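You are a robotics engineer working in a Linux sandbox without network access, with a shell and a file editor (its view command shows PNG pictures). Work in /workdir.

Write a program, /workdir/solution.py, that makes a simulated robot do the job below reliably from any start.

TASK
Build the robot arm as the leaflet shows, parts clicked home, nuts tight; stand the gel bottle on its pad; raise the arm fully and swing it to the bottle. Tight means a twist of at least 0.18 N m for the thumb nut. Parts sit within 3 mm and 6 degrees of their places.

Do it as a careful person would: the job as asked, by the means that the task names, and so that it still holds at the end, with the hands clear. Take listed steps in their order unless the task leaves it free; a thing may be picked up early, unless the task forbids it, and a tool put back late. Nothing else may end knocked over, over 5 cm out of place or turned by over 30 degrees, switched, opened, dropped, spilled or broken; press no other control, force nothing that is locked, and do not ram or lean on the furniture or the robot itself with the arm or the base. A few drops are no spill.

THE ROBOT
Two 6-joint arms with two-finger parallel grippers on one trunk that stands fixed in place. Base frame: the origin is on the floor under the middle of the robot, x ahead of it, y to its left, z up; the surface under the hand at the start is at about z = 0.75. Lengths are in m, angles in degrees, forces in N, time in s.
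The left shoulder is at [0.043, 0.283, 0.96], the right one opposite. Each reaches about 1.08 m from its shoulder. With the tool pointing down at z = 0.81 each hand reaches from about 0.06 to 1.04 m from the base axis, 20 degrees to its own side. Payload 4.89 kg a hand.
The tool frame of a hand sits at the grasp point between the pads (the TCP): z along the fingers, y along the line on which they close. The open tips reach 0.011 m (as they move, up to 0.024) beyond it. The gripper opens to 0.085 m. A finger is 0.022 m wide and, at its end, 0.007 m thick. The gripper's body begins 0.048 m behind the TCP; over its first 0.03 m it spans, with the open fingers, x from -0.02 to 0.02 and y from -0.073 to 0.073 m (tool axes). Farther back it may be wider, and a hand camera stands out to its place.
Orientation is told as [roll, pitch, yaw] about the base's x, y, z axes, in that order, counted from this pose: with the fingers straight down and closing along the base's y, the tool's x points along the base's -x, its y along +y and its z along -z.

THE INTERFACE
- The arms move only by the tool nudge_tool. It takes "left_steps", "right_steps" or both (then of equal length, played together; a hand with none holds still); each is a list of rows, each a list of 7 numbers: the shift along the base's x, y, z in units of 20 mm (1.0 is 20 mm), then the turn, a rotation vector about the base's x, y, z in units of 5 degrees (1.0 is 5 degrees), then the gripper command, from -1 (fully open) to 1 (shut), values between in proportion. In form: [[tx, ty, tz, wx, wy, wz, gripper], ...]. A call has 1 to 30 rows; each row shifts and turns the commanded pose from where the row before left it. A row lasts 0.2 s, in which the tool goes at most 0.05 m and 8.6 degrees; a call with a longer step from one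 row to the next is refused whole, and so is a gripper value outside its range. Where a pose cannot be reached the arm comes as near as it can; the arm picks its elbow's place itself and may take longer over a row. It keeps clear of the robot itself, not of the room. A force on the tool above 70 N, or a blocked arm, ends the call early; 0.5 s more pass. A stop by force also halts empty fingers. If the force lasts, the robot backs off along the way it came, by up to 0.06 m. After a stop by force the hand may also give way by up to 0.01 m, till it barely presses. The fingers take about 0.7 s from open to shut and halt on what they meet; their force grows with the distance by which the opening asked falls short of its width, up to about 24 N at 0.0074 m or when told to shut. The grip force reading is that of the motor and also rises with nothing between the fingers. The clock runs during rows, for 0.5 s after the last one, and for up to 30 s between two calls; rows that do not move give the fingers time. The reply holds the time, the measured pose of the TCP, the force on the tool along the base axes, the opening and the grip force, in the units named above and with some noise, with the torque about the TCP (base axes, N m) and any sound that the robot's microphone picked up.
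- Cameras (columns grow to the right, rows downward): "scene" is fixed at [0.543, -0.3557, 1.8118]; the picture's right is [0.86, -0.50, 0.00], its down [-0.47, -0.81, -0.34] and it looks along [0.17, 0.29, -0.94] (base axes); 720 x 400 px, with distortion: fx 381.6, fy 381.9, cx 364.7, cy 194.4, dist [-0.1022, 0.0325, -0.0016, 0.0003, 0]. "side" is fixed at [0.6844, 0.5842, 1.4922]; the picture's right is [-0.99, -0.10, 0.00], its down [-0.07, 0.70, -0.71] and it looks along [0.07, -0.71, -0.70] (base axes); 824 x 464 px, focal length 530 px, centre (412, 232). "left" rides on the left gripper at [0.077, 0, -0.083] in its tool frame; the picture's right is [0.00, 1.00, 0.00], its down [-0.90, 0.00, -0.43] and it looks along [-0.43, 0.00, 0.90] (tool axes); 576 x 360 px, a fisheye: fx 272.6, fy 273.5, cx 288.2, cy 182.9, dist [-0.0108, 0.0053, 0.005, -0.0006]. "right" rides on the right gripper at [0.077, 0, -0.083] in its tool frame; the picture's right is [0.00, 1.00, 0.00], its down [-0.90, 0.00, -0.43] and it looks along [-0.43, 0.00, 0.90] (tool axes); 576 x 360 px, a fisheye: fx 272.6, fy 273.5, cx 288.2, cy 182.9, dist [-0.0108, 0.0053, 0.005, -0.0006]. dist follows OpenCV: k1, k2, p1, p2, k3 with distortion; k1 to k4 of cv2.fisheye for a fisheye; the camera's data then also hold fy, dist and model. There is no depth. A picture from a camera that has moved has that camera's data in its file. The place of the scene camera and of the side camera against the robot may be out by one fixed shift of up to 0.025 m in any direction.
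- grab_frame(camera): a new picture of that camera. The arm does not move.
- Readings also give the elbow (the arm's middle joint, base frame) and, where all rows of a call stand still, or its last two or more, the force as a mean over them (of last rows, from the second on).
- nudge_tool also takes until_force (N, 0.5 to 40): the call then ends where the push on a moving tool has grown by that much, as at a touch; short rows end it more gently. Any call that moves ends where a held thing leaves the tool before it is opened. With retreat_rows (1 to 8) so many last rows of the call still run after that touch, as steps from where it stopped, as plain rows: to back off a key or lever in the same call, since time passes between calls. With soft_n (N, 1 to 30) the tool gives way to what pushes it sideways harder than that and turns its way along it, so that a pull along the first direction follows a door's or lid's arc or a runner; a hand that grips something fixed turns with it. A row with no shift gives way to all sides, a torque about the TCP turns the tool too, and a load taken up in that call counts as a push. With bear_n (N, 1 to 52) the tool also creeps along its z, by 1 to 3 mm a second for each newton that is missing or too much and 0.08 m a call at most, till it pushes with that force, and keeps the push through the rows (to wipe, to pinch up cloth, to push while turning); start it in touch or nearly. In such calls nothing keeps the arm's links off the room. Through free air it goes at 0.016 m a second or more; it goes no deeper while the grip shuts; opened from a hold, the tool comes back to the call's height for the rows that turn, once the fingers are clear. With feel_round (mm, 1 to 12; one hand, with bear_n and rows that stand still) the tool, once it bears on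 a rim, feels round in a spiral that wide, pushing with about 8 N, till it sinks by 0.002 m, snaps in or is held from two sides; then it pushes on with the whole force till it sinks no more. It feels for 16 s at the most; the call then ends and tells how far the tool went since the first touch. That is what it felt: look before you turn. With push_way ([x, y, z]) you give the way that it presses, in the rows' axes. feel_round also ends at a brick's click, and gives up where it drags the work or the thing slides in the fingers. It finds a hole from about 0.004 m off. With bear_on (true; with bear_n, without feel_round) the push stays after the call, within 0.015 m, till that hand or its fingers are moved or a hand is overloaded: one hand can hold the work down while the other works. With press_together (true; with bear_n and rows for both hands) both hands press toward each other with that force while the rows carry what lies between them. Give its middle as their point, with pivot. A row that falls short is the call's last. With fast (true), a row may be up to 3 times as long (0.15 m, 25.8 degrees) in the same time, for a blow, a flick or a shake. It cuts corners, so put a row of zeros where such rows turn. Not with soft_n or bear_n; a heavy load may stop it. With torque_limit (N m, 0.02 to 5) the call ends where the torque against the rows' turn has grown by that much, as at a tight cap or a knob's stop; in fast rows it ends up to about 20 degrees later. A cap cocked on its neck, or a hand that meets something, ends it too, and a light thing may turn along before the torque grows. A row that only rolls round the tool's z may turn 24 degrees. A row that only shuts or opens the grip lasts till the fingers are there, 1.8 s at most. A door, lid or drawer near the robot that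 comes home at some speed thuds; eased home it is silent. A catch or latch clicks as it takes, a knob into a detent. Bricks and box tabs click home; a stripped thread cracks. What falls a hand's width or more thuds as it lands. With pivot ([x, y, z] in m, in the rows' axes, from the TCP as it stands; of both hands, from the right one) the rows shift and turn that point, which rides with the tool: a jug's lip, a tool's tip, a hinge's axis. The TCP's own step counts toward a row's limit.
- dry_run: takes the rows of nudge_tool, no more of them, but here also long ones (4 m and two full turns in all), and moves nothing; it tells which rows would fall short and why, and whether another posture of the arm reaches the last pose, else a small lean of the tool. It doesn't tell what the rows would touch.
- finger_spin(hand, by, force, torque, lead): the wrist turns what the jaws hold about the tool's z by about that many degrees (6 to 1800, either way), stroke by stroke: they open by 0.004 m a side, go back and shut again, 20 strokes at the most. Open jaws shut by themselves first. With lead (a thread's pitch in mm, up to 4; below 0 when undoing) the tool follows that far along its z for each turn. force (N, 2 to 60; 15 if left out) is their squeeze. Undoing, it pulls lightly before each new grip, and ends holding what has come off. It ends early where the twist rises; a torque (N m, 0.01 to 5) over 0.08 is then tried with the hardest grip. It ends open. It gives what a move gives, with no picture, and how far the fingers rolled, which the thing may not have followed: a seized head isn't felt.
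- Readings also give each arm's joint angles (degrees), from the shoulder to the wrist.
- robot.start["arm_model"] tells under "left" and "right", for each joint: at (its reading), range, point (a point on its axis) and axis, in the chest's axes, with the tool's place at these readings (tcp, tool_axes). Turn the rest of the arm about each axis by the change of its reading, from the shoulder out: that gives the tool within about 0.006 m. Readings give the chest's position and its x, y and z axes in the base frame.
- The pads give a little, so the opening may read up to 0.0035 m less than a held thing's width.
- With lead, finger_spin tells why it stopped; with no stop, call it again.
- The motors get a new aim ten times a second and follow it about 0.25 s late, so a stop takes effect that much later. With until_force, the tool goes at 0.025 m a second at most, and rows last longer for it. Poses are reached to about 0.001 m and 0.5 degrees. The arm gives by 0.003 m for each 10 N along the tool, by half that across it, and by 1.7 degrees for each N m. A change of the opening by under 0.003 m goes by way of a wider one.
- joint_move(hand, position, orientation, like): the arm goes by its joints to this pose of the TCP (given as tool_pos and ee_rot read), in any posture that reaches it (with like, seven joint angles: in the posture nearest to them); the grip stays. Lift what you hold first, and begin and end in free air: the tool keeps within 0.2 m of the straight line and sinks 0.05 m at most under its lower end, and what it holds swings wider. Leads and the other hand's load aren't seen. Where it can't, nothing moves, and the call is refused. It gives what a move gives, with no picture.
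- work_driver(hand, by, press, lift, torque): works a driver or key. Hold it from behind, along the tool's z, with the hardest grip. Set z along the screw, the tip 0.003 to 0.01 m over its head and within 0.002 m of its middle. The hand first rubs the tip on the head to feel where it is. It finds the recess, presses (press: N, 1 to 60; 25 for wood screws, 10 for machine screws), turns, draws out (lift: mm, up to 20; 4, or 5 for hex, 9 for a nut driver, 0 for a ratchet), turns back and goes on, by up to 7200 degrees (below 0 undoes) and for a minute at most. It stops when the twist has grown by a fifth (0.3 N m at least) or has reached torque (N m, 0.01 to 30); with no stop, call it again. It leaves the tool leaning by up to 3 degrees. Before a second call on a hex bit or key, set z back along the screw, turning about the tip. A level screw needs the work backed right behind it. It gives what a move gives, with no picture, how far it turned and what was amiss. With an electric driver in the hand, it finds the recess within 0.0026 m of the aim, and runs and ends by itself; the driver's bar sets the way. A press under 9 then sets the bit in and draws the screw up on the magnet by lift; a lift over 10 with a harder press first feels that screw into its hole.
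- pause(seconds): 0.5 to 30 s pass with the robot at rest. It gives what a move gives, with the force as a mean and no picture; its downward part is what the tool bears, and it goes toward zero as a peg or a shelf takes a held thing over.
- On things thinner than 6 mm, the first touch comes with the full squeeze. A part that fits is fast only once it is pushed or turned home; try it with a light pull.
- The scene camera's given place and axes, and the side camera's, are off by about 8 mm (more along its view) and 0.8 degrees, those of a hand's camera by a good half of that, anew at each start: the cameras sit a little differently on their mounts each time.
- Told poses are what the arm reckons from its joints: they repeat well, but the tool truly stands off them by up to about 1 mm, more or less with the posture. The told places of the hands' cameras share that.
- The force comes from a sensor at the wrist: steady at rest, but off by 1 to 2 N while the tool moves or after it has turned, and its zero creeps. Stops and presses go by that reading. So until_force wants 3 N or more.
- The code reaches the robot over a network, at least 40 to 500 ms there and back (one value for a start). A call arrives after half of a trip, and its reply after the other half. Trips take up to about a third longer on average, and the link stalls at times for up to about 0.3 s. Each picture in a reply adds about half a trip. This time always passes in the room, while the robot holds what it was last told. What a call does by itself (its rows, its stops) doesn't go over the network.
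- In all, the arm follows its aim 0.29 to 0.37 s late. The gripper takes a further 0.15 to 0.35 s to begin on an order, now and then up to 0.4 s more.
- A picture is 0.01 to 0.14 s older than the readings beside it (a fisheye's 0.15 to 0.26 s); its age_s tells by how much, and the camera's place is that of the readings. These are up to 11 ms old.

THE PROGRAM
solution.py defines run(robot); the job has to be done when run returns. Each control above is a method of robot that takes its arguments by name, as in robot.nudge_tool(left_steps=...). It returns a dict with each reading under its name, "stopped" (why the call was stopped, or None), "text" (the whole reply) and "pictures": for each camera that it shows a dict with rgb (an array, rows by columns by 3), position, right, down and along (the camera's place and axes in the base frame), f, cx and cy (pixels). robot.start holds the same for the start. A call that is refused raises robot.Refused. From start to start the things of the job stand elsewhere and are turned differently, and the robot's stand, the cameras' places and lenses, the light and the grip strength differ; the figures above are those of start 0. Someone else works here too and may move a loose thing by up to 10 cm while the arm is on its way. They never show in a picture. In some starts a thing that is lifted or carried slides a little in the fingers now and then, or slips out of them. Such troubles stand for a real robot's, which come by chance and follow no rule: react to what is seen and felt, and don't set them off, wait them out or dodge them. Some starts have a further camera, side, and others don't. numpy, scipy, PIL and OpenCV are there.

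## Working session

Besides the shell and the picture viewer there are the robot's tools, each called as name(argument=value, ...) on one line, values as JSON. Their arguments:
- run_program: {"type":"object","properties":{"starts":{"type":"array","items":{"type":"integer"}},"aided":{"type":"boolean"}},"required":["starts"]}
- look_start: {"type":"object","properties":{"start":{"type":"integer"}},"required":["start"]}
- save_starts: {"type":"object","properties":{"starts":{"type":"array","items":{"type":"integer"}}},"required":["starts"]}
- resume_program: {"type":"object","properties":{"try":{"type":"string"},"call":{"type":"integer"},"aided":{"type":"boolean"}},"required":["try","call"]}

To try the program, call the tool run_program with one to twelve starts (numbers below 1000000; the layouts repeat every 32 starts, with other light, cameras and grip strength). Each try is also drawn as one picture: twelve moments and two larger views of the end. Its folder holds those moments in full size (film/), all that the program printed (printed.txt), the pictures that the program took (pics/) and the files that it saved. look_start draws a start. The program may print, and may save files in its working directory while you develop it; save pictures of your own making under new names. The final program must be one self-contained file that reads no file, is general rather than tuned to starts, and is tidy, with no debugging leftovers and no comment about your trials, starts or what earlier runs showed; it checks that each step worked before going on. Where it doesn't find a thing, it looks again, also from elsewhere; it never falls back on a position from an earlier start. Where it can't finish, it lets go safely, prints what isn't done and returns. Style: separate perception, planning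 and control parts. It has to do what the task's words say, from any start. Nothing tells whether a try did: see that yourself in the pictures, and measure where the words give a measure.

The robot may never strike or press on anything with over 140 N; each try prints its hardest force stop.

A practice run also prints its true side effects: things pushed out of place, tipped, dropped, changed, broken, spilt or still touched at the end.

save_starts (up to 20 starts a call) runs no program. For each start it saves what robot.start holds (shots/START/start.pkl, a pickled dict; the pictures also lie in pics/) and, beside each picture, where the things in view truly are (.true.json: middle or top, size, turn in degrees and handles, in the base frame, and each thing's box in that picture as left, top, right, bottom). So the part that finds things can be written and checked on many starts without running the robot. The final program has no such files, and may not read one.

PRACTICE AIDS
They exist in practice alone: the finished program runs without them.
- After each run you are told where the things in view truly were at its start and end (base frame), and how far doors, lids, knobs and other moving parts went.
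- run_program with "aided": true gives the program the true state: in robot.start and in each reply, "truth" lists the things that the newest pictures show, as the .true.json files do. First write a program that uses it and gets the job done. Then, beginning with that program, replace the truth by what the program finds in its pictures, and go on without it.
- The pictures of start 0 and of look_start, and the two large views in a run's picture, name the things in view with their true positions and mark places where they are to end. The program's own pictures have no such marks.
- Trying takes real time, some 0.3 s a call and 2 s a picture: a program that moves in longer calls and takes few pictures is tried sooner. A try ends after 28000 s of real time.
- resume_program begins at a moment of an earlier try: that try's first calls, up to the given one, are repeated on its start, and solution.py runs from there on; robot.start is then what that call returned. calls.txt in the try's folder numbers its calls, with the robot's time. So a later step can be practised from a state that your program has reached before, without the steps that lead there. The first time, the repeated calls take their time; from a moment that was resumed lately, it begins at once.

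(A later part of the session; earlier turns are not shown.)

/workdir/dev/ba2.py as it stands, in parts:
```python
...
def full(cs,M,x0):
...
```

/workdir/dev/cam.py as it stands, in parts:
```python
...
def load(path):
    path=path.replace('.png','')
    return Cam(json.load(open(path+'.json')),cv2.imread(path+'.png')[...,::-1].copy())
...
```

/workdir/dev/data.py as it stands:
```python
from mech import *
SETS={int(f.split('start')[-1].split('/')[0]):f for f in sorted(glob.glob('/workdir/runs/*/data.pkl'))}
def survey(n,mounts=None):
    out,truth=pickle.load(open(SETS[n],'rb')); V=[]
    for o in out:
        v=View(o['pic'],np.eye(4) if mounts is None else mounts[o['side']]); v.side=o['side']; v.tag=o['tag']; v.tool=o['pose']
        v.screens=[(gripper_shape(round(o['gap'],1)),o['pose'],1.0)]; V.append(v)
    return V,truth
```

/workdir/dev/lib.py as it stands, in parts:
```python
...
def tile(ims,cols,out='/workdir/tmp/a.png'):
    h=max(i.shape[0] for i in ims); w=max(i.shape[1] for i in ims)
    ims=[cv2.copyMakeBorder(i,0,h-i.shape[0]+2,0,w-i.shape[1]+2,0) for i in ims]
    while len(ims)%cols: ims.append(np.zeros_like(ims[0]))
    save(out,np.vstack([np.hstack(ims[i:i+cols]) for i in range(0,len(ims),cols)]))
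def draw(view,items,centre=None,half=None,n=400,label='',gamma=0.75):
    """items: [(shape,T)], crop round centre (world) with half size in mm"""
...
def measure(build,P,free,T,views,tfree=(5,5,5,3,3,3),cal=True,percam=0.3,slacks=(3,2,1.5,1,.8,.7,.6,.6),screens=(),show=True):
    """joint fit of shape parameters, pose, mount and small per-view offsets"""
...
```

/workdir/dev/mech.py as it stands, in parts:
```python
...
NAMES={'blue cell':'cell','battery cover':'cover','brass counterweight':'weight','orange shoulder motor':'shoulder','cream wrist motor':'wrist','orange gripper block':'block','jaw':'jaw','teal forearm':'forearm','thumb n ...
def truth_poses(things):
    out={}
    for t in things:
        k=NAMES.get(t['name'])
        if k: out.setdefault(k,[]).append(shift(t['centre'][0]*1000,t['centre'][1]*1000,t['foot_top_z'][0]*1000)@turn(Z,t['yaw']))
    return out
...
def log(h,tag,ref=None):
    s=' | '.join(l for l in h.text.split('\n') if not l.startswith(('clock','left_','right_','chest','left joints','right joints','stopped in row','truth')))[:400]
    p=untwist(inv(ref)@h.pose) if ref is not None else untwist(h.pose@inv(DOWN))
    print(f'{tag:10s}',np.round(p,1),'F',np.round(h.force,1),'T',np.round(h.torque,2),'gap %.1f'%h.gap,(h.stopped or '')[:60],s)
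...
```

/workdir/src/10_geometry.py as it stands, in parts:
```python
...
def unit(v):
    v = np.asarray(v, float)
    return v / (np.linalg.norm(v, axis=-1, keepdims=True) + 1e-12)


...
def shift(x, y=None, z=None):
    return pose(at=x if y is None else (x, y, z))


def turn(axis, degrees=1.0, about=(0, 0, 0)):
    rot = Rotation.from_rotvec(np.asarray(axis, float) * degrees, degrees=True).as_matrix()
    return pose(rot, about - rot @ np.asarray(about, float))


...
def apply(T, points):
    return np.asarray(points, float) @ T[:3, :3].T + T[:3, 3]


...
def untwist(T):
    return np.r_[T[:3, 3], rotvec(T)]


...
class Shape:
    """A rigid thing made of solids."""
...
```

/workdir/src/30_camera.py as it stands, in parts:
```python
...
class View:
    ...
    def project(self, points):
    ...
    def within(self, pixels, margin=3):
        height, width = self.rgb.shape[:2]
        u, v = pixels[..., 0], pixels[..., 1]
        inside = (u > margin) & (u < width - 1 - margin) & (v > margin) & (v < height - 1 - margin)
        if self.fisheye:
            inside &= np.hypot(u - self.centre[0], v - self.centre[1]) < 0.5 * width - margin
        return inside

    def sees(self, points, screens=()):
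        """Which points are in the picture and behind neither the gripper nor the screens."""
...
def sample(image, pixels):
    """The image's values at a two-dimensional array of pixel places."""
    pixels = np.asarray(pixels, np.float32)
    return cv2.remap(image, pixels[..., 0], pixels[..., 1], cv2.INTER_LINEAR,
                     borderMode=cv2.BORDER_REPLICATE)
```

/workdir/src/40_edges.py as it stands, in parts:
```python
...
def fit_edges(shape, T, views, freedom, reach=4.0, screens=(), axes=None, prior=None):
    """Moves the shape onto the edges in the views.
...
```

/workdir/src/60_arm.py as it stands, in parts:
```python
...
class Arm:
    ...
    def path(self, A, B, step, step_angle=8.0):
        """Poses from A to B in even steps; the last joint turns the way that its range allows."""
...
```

View /workdir/tmp/a.png

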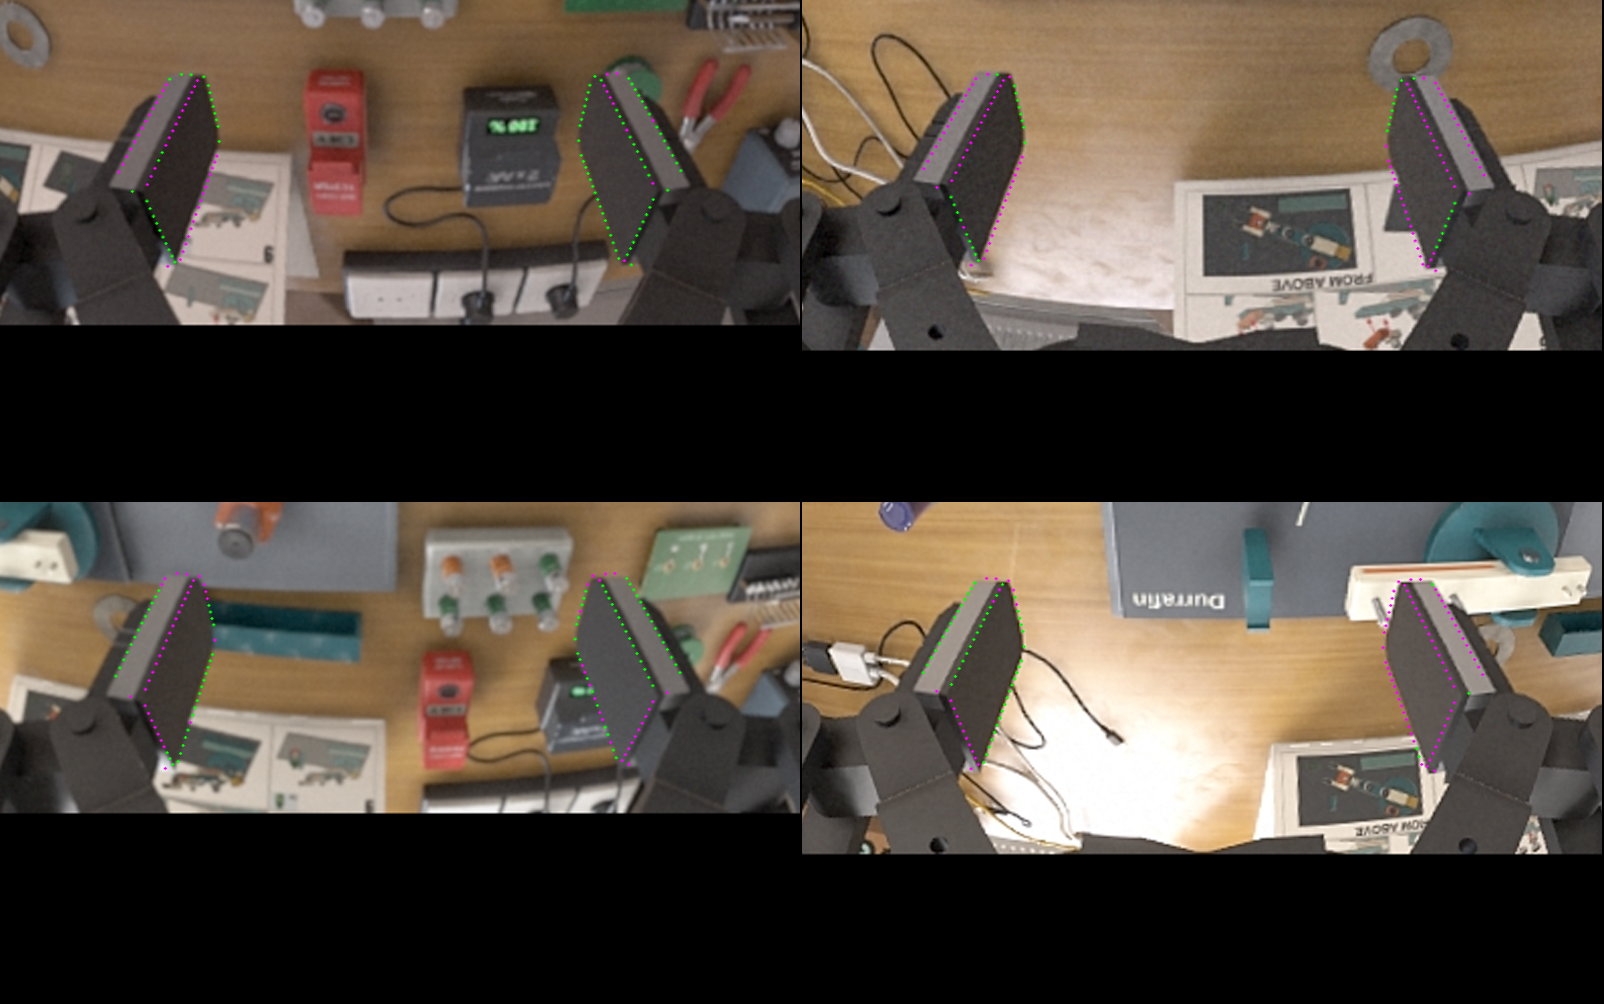

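```bash
cd /workdir; cat > tmp/col.py <<'E'
import sys; sys.path.insert(0,'/workdir/dev')
from data import *
res=pickle.load(open('tmp/boot.pkl','rb')); S=[]; offs={}
def add(n,v,i,name,sh,T,scr):
    p=sh.patches; W=apply(T,p[:,:3]); N=p[:,3:6]@T[:3,:3].T; c=np.sum(N*unit(v.eye-W),1)
    k=c>0.3; k[k]=v.sees(W[k],[(sh,T,-0.15)]+scr)
    if not k.any(): return
    px=v.project(W[k]); col=sample(cv2.GaussianBlur(v.rgb.astype(np.float32),(0,0),0.7),px[None])[0]
    r=np.linalg.norm(px-v.centre,axis=1)/v.focal[0]
    for j,cc,rr,nz,cs in zip(p[k,7].astype(int),col,r,N[k,2],c[k]): S.append((n,v.side,i,name,sh.solids[j].paint,rr,nz,cs,*cc))
for n in sorted(SETS):
    V,tr=survey(n,res[n]); items=[]
    for t in tr:
        k=NAMES.get(t['name'])
        if k and k!='base' and t['tilt']==0:
            T=truth_poses([t])[k][0]; f=fit_edges(SHAPES[k],T,V[:12],[1,1,1,.1,.1,1.5],3); items.append((k,f.pose))
            offs.setdefault(k,[]).append([*untwist(inv(T)@f.pose)[[0,1,2,5]],f.support,*np.array(t['size'])*1000])
    for i,v in enumerate(V):
        B=res[n][v.side+'base']; add(n,v,i,'base',BASE,B,[])
        for k,T in items: add(n,v,i,k,SHAPES[k],T,[(BASE,B,0)])
        for t in tr:
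            if t['name']=='arm kit board': add(n,v,i,'board',BOARD,shift(t['centre'][0]*1000,t['centre'][1]*1000,750)@turn(Z,t['yaw']),[(BASE,B,0)])
pickle.dump(S,open('tmp/col.pkl','wb'))
for k,o in offs.items(): o=np.array(o); print(k,len(o),np.round(o.mean(0),2),np.round(o.std(0)[:5],2),round(o[:,4].min(),2))
E
python3 tmp/col.py; cat > tmp/t.py <<'E'
import pickle,numpy as np
np.set_printoptions(suppress=True,linewidth=200,precision=2)
S=pickle.load(open('tmp/col.pkl','rb'))
n=np.array([s[0] for s in S]); side=np.array([s[1] for s in S]); vi=np.array([s[2] for s in S]); name=np.array([s[3] for s in S]); paint=np.array([str(s[4]) for s in S]); A=np.array([s[5:] for s in S])
L=np.log(A[:,3:]+6); r=A[:,0]
for q in (0,4,28):
  for sd in ('left','right'):
    print(q,sd,[round(float(np.median(L[m,1])),2) for i in range(18) if (m:=(n==q)&(side==sd)&(vi==i)&(paint=='plate')&(A[:,1]>.9)&(r<.6)).sum()>20])
for p in ('plate','mat','cream'): print(p,[round(float(np.median(L[(paint==p)&(A[:,1]>.9)&(abs(r-x)<.05),1])),2) for x in np.arange(.05,1.05,.1)])
G=[]
for q in sorted(set(n)):
  for sd in ('left','right'):
    G.append(np.r_[tuple(np.median(L[(n==q)&(side==sd)&(paint==p)&(A[:,1]>.9)&(r<.7)&(name=='base')],0) for p in ('plate','cream','teal'))])
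G=np.array(G); M=np.array([[1/3,1/3,1/3],[1,-1,0],[0,1,-1]])
F=(G.reshape(-1,3)@M.T).reshape(-1,9); print(F.mean(0)); print(F.std(0)); print((F[:,3:6]-F[:,:3]).std(0),(F[:,6:]-F[:,:3]).std(0))
E
python3 tmp/t.py
```

```text
forearm 8 [  0.16  -0.32   0.21  -0.12   0.63 165.    28.    20.  ] [0.64 0.49 0.32 0.16 0.08] 0.54
bottle 14 [ 0.05 -0.2   0.41 -0.04  0.52 38.   25.   89.  ] [0.39 0.49 0.29 0.31 0.03] 0.46
cell 11 [-0.36  0.1   0.12 -0.04  0.68 65.   18.   18.  ] [0.52 0.39 0.48 0.19 0.04] 0.64
cover 9 [ -0.24  -0.01   0.24   0.     0.53 155.    32.    27.  ] [0.67 0.39 0.38 0.27 0.03] 0.48
shoulder 11 [ 0.18  0.02  1.12 -0.26  0.52 36.   26.   75.  ] [0.34 0.47 0.32 0.36 0.03] 0.47
weight 14 [ 0.13  0.09  0.06  0.08  0.56 26.   30.   18.  ] [0.45 0.41 0.35 0.21 0.04] 0.47
nut 24 [ 0.15 -0.08  0.15 -0.    0.6  25.   25.   14.  ] [0.38 0.39 0.31 0.01 0.03] 0.55
wrist 13 [ 0.26  0.15  0.62  0.07  0.52 28.   22.   38.  ] [0.26 0.5  0.34 0.15 0.04] 0.45
block 13 [-0.14 -0.13  0.74  0.08  0.62 28.   58.   21.  ] [0.67 0.38 0.4  0.2  0.05] 0.55
jaw 23 [-0.19  0.26  0.32 -0.07  0.63 70.   13.   13.  ] [0.29 0.5  0.35 0.31 0.04] 0.53
0 left [3.85, 3.94, 3.99, 3.9, 4.15, 4.13]
0 right [4.3, 4.0, 4.0, 4.05, 4.17, 4.16, 3.92, 4.13, 4.09]
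4 left [3.9, 3.95, 3.94, 4.1, 4.03]
4 right [4.46, 4.25, 4.19, 4.28, 4.33, 4.31, 4.18, 4.21, 4.19]
28 left [4.71, 4.12, 4.31, 4.53, 4.34, 4.63, 4.54]
28 right [4.71, 4.53, 4.47, 4.55, 4.46, 4.59, 4.4]
plate [4.17, 4.15, 4.16, 4.16, 4.18, 4.19, 4.17, 4.16, 4.17, 4.15]
mat [4.42, 4.44, 4.45, 4.45, 4.46, 4.5, 4.48, 4.49, 4.48, 4.46]
cream [5.15, 5.17, 5.18, 5.15, 5.16, 5.15, 5.17, 5.19, 5.14, 5.14]
[ 4.2  -0.06 -0.1   5.19  0.04  0.07  4.08 -0.46 -0.1 ]
[0.12 0.04 0.05 0.12 0.04 0.05 0.13 0.06 0.05]
[0.03 0.01 0.01] [0.08 0.04 0.01]
```

```bash
cd /workdir; cat > tmp/pool.py <<'E'
import sys; sys.path.insert(0,'/workdir/dev')
from data import *
res=pickle.load(open('tmp/boot.pkl','rb'))
G=lambda P:type('g',(),P)
def cell(P): g=G(P); f=shift(0,0,9)@ALONG_X; return Shape([rod((0,0),g.d,(-g.l/2,g.r),'blue',frame=f),rod((0,0),g.d,(g.r,g.l/2),'red',frame=f)],1.5)
def cw(P): g=G(P); return Shape([box(g.a,g.b,(0,g.h),'brass')],1.5)
def nut(P): g=G(P); return Shape([rod((0,0),g.d,(g.z,g.h),'black'),rod((0,0),g.hole,(g.h,g.h+.1),'black')],1.5)
def motor(P): g=G(P); return Shape([box(g.a,g.b,(0,g.h),'c'),rod((0,0),g.d,(g.h,g.h2),'c'),rod((0,0),g.d2,(g.h2,g.h3),'c')],1.5)
def block(P): g=G(P); return Shape([box(g.a,g.b,(0,g.h),'c'),rod((0,0),g.d,(g.h,g.h2),'c')],1.5)
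def jaw(P): g=G(P); return Shape([box((g.x0,g.x1),g.w1,(0,g.h1),'c'),box((g.x1,g.x2),g.w2,(g.z2,g.h2),'c'),box((g.x2,g.x0+g.l),g.w3,(g.z3,g.h3),'c')],1.5)
def fore(P): g=G(P); return Shape([box(g.l,g.w,(0,g.h),'c')]+[rod((x,0),g.hd,(g.h,g.h+.1),'c') for x in(g.o1,g.o2)],1.5)
J=dict(cell=(cell,dict(d=18,l=64.5,r=20.2)),weight=(cw,dict(a=26,b=30,h=18)),cover=(cw,dict(a=155,b=32,h=27)),nut=(nut,dict(d=25,z=4,h=14,hole=6.3)),wrist=(motor,dict(a=28,b=22,h=15.5,d=16.4,h2=33.5,d2=15.5,h3=36.5)),
 shoulder=(motor,dict(a=36,b=26,h=44.6,d=23,h2=70.6,d2=21.5,h3=73.6)),block=(block,dict(a=28,b=58,h=13,d=13.5,h2=16.4)),jaw=(jaw,dict(x0=-35,l=70,x1=-6.4,w1=13,h1=13,x2=17,w2=9,z2=.7,h2=12.3,w3=11.6,z3=.7,h3=12.3)),forearm=(fore,dict(l=165,w=28,h=11.8,hd=6.5,o1=-67,o2=-15)))
out={}
for n in sorted(SETS):
    V,tr=survey(n,res[n])
    for t in tr:
        k=NAMES.get(t['name'])
        if k in J and t['tilt']==0:
            T=truth_poses([t])[k][0]; b,P=J[k]
            sd='left' if T[1,3]>-120 else 'right'
            vs=[v for v in V if v.side==sd and v.sees(T[None,:3,3])[0]]
            for v in vs: v.pose=v.told@res[n][sd]
            T[2,3]+=res[n][sd+'base'][2,3]-760
            T=fit_edges(b(P),T,vs,[1,1,.01,.01,.01,1.5],3).pose
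            Q,T=measure(b,P,[p for p in P if p!='x0'],T,vs,tfree=(1,1,.01,.01,.01,1),cal=False,percam=.15,slacks=(1.5,1,.8,.6,.6),show=False,screens=[(BASE,res[n][sd+'base'],0)])
            out.setdefault(k,[]).append(list(Q.values()))
for k,o in out.items():
    o=np.array(o); print(k,', '.join(f'{p}={m:.2f}±{s:.2f}' for p,m,s in zip(J[k][1],np.median(o,0),o.std(0))))
E
python3 tmp/pool.py; cat > tmp/t.py <<'E'
import pickle,numpy as np,cv2
np.set_printoptions(suppress=True,linewidth=200,precision=2)
S=pickle.load(open('tmp/col.pkl','rb'))
n=np.array([s[0] for s in S]); side=np.array([s[1] for s in S]); vi=np.array([s[2] for s in S]); name=np.array([s[3] for s in S]); paint=np.array([str(s[4]) for s in S]); A=np.array([s[5:] for s in S])
M=np.array([[1/3,1/3,1/3],[1,-1,0],[0,1,-1]]); F=np.log(A[:,3:]+6)@M.T
for q in set(n):
  for sd in ('left','right'):
    m=(n==q)&(side==sd); F[m]-=np.median(F[m&(paint=='plate')&(A[:,1]>.9)],0)-[4.2,-.06,-.1]
for nm,p in sorted(set(zip(name,paint))):
    if p=='None': continue
    m=(name==nm)&(paint==p); f=F[m]; print(f'{nm:9s}{p:7s}',m.sum(),'L',np.percentile(f[:,0],[5,50,95]),'a',np.percentile(f[:,1],[5,50,95]),'b',np.percentile(f[:,2],[5,50,95]))
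pickle.dump((F,name,paint,A),open('tmp/F.pkl','wb'))
E
python3 tmp/t.py
```

```text
forearm l=164.53±0.10, w=27.74±0.08, h=11.08±0.25, hd=5.46±0.15, o1=-66.50±0.13, o2=-14.48±0.13
cell d=18.20±0.35, l=63.51±0.32, r=20.20±0.12
cover a=154.40±0.30, b=32.05±0.54, h=26.59±0.30
shoulder a=35.63±0.41, b=25.30±0.46, h=44.08±0.32, d=21.76±0.45, h2=71.04±0.28, d2=20.50±0.35, h3=72.39±0.37
weight a=25.34±0.50, b=29.24±0.53, h=17.54±0.64
nut d=24.41±0.20, z=5.23±0.43, h=13.68±0.52, hole=5.20±0.18
wrist a=28.07±0.45, b=22.09±0.47, h=15.49±0.39, d=15.38±0.44, h2=34.05±0.38, d2=15.03±0.41, h3=34.83±0.36
block a=27.80±0.34, b=57.51±0.33, h=12.77±0.44, d=13.59±0.21, h2=16.34±0.42
jaw x0=-35.00±0.00, l=69.53±0.26, x1=-7.21±0.40, w1=13.23±0.30, h1=12.85±0.29, x2=16.92±0.34, w2=9.47±0.33, z2=0.58±0.35, h2=12.69±0.26, w3=11.05±0.25, z3=1.24±0.43, h3=11.89±0.39
base     cream   12696 L [4.65 5.18 5.39] a [-0.02  0.04  0.07] b [0.02 0.08 0.11]
base     orange  3017 L [4.38 4.8  5.06] a [0.14 0.34 0.56] b [0.08 0.18 0.43]
base     plate   61142 L [3.83 4.19 4.46] a [-0.1  -0.06  0.  ] b [-0.13 -0.1  -0.04]
base     red     787 L [2.92 4.01 4.47] a [0.38 0.88 1.42] b [-0.1  -0.02  0.06]
base     teal    16126 L [3.36 3.99 4.45] a [-0.81 -0.5  -0.16] b [-0.14 -0.1  -0.01]
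block    orange  19318 L [3.77 4.31 4.58] a [0.33 0.61 0.71] b [0.08 0.36 0.55]
block    steel   1811 L [4.25 4.67 5.14] a [0.03 0.21 0.47] b [-0.02  0.05  0.23]
board    mat     19627 L [3.99 4.53 4.79] a [-0.41 -0.04  0.24] b [-0.11 -0.08  0.22]
bottle   gel     21121 L [4.35 4.64 5.01] a [-0.11  0.03  0.17] b [-0.04  0.15  0.33]
bottle   navy    5906 L [3.56 4.21 4.7 ] a [-0.06  0.09  0.25] b [-0.64 -0.32  0.07]
cell     blue    6764 L [4.04 4.52 4.78] a [-0.55 -0.38  0.  ] b [-0.45 -0.39 -0.2 ]
cell     red     2043 L [3.81 4.28 4.66] a [0.35 0.8  1.23] b [-0.23 -0.03  0.24]
cover    teal    55092 L [3.55 4.43 5.09] a [-0.7  -0.21 -0.  ] b [-0.13 -0.04  0.05]
forearm  teal    27568 L [3.83 4.34 4.57] a [-0.63 -0.46 -0.18] b [-0.13 -0.11  0.01]
jaw      black   5268 L [3.09 3.76 4.24] a [-0.05  0.01  0.21] b [-0.1  -0.04  0.24]
jaw      cream   13580 L [4.27 5.05 5.3 ] a [0.02 0.05 0.11] b [0.04 0.08 0.15]
nut      black   10083 L [3.19 3.81 4.27] a [-0.05  0.01  0.24] b [-0.12 -0.05  0.27]
shoulder black   2270 L [3.74 4.07 4.56] a [-0.06  0.01  0.19] b [-0.1  -0.04  0.18]
shoulder orange  14155 L [3.75 4.17 4.46] a [0.34 0.65 0.72] b [0.09 0.44 0.61]
shoulder steel   4593 L [3.86 4.24 4.61] a [-0.03  0.09  0.46] b [-0.08 -0.01  0.26]
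weight   brass   11138 L [3.51 4.19 4.76] a [0.08 0.25 0.47] b [0.19 0.84 1.27]
wrist    black   1400 L [3.77 4.1  4.45] a [-0.05 -0.    0.19] b [-0.1  -0.06  0.14]
wrist    cream   6914 L [4.32 4.72 4.98] a [0.01 0.04 0.09] b [0.01 0.07 0.13]
wrist    steel   2286 L [3.79 4.42 4.71] a [-0.03  0.02  0.12] b [-0.08  0.    0.11]
```

```bash
cd /workdir; cat > tmp/t.py <<'E'
import sys; sys.path.insert(0,'/workdir/dev')
from data import *
res=pickle.load(open('tmp/boot.pkl','rb'))
def ortho(V,T,xs,ys,z,s):
    g=np.stack(np.meshgrid(np.arange(*xs,s),np.arange(*ys,s)[::-1]),-1); P=apply(T,np.dstack([g,np.full(g.shape[:2],z)])); st=[]
    for v in V:
        px=v.project(P); im=sample(v.rgb,px).astype(np.float32); ok=v.within(px)&(px[...,1]<225)&(np.linalg.norm(P-v.eye,axis=2)<420); im[~ok]=np.nan; st.append(im)
    return st
st=[]
for n in sorted(SETS):
    V,tr=survey(n,res[n]); t=[t for t in tr if t['name']=='arm kit board']
    b=truth_poses(tr)['base'][0]
    if t:
        t=t[0]; T=shift(t['centre'][0]*1000,t['centre'][1]*1000,750)@turn(Z,t['yaw']); print(n,t['centre'],t['size'],t['yaw'],t['foot_top_z'])
        st+=ortho(V,T,(-300,300),(-170,-20),15,0.35)
im=np.nan_to_num(np.nanmedian(st,0)); im=((im/255)**.7*255).astype(np.uint8)
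for x in range(-280,300,20): cv2.putText(im,str(x),(int((x+300)/.35)-8,12),0,.35,(255,255,0)); cv2.line(im,(int((x+300)/.35),15),(int((x+300)/.35),25),(255,255,0))
for y in range(-160,-20,20): cv2.putText(im,'-'+str(y),(0,int((-20-y)/.35)+3),0,.35,(255,255,0))
ims=[]
for n in (5,8,28):
    V,tr=survey(n,res[n])
    for t in tr:
        if t['name']=='jaw' and t['tilt']>5:
            print(n,t); c=np.array(t['centre'])*1000
            vs=sorted([v for v in V if v.sees(c[None])[0]],key=lambda v:np.linalg.norm(v.eye-c))[:3]
            ims+=[draw(v,[],c,45,190,n) for v in vs]
tile(ims,9,'tmp/b.png'); tile([im,cv2.imread('tmp/b.png')[...,::-1]],1)
E
python3 tmp/t.py 2>&1 | grep -v Warn
```

```text
(no output)
```

View /workdir/tmp/a.png

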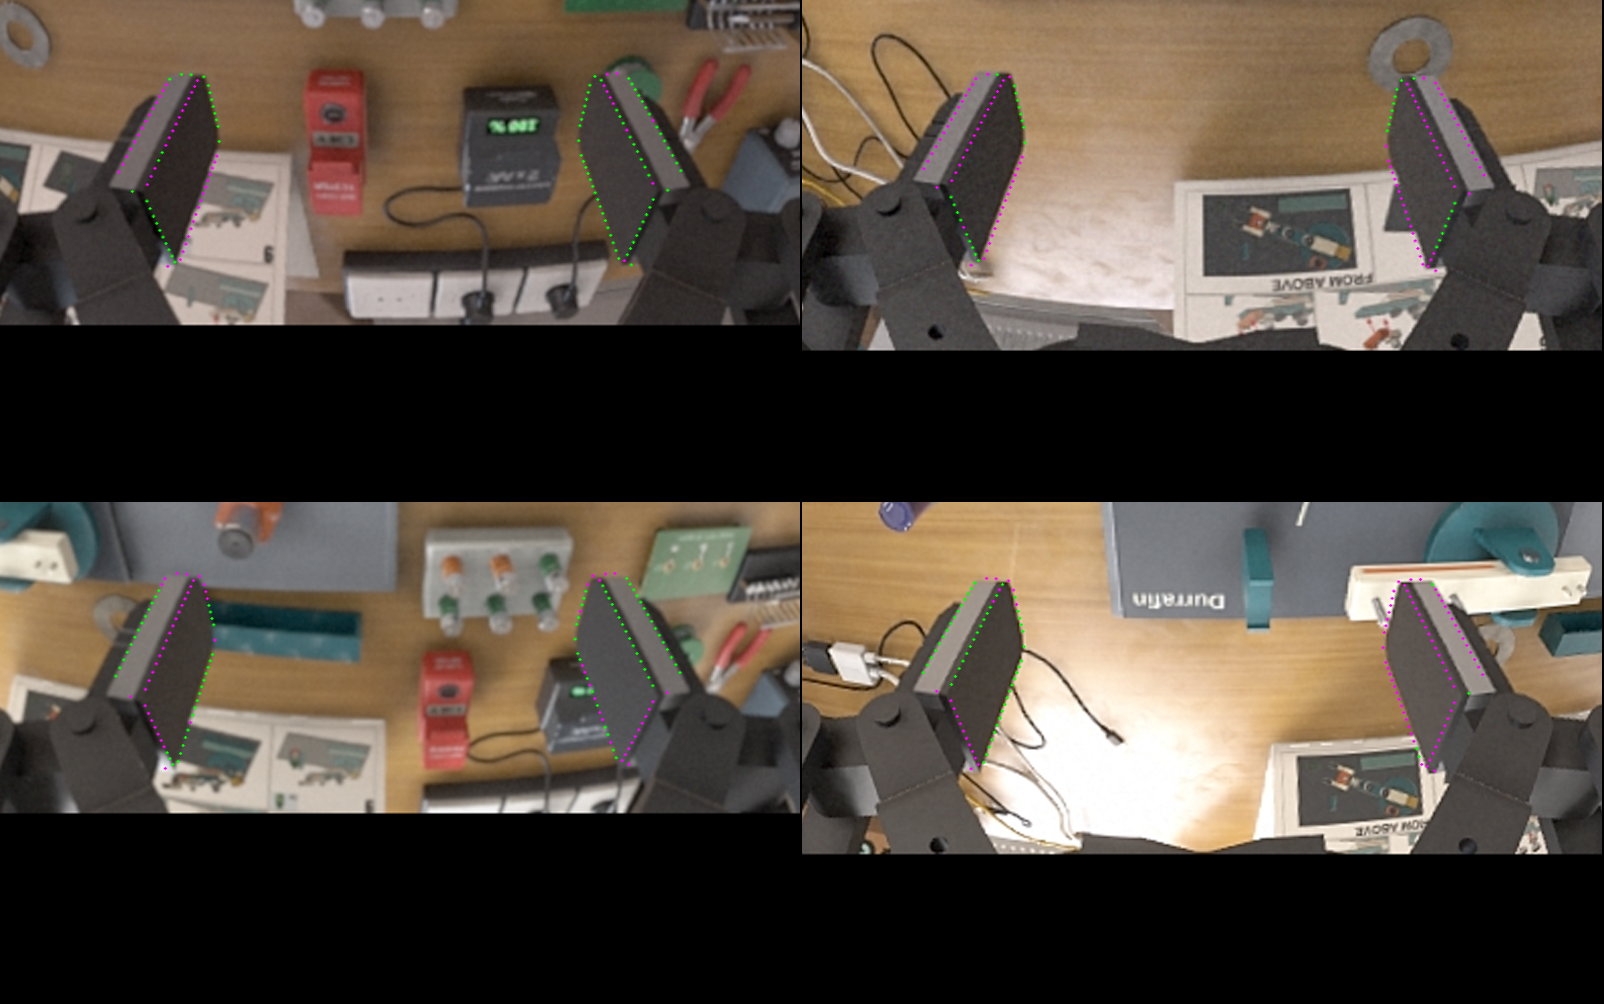

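```bash
cd /workdir; rm tmp/a.png; sed -i 's/st+=ortho(V,T,(-300,300),(-170,-20),15,0.35)/st+=[o for o in ortho(V,T,(-300,300),(-170,-20),15,0.7) if np.isfinite(o).mean()>.5][:3]/; s/im=np.nan_to_num(np.nanmedian(st,0));/im=cv2.resize(np.nan_to_num(np.nanmedian(st,0)),None,fx=2,fy=2);/' tmp/t.py; python3 -W ignore tmp/t.py; echo rc $?
```

```text
0 [0.822, -0.09, 0.758] [0.56, 0.3, 0.017] -90.0 [0.75, 0.767]
4 [0.722, -0.14, 0.758] [0.56, 0.3, 0.017] -90.0 [0.75, 0.767]
5 [0.672, -0.09, 0.758] [0.56, 0.3, 0.017] -90.0 [0.75, 0.767]
6 [0.722, -0.14, 0.758] [0.56, 0.3, 0.017] -90.0 [0.75, 0.767]
7 [0.724, -0.102, 0.758] [0.56, 0.3, 0.017] -90.0 [0.75, 0.767]
8 [0.62, -0.106, 0.758] [0.56, 0.3, 0.017] -89.0 [0.75, 0.767]
10 [0.822, -0.04, 0.758] [0.56, 0.3, 0.017] -90.0 [0.75, 0.767]
13 [0.722, -0.19, 0.758] [0.56, 0.3, 0.017] -90.0 [0.75, 0.767]
14 [0.822, -0.09, 0.758] [0.56, 0.3, 0.017] -90.0 [0.75, 0.767]
21 [0.822, -0.04, 0.758] [0.56, 0.3, 0.017] -90.0 [0.75, 0.767]
27 [0.721, 0.007, 0.758] [0.56, 0.3, 0.017] -90.0 [0.75, 0.767]
5 {'name': 'jaw', 'centre': [0.501, -0.014, 0.756], 'size': [0.07, 0.013, 0.013], 'yaw': -79.0, 'tilt': 90, 'foot_top_z': [0.749, 0.763]}
5 {'name': 'jaw', 'centre': [0.51, -0.155, 0.763], 'size': [0.07, 0.013, 0.013], 'yaw': -112.0, 'tilt': 20, 'foot_top_z': [0.75, 0.776]}
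8 {'name': 'jaw', 'centre': [0.45, -0.023, 0.756], 'size': [0.07, 0.013, 0.013], 'yaw': 107.0, 'tilt': 90, 'foot_top_z': [0.749, 0.763]}
8 {'name': 'jaw', 'centre': [0.679, 0.188, 0.764], 'size': [0.07, 0.013, 0.013], 'yaw': -105.0, 'tilt': 12, 'foot_top_z': [0.75, 0.778]}
28 {'name': 'jaw', 'centre': [0.701, 0.302, 0.764], 'size': [0.07, 0.013, 0.013], 'yaw': -84.0, 'tilt': 12, 'foot_top_z': [0.75, 0.778]}
rc 0
```

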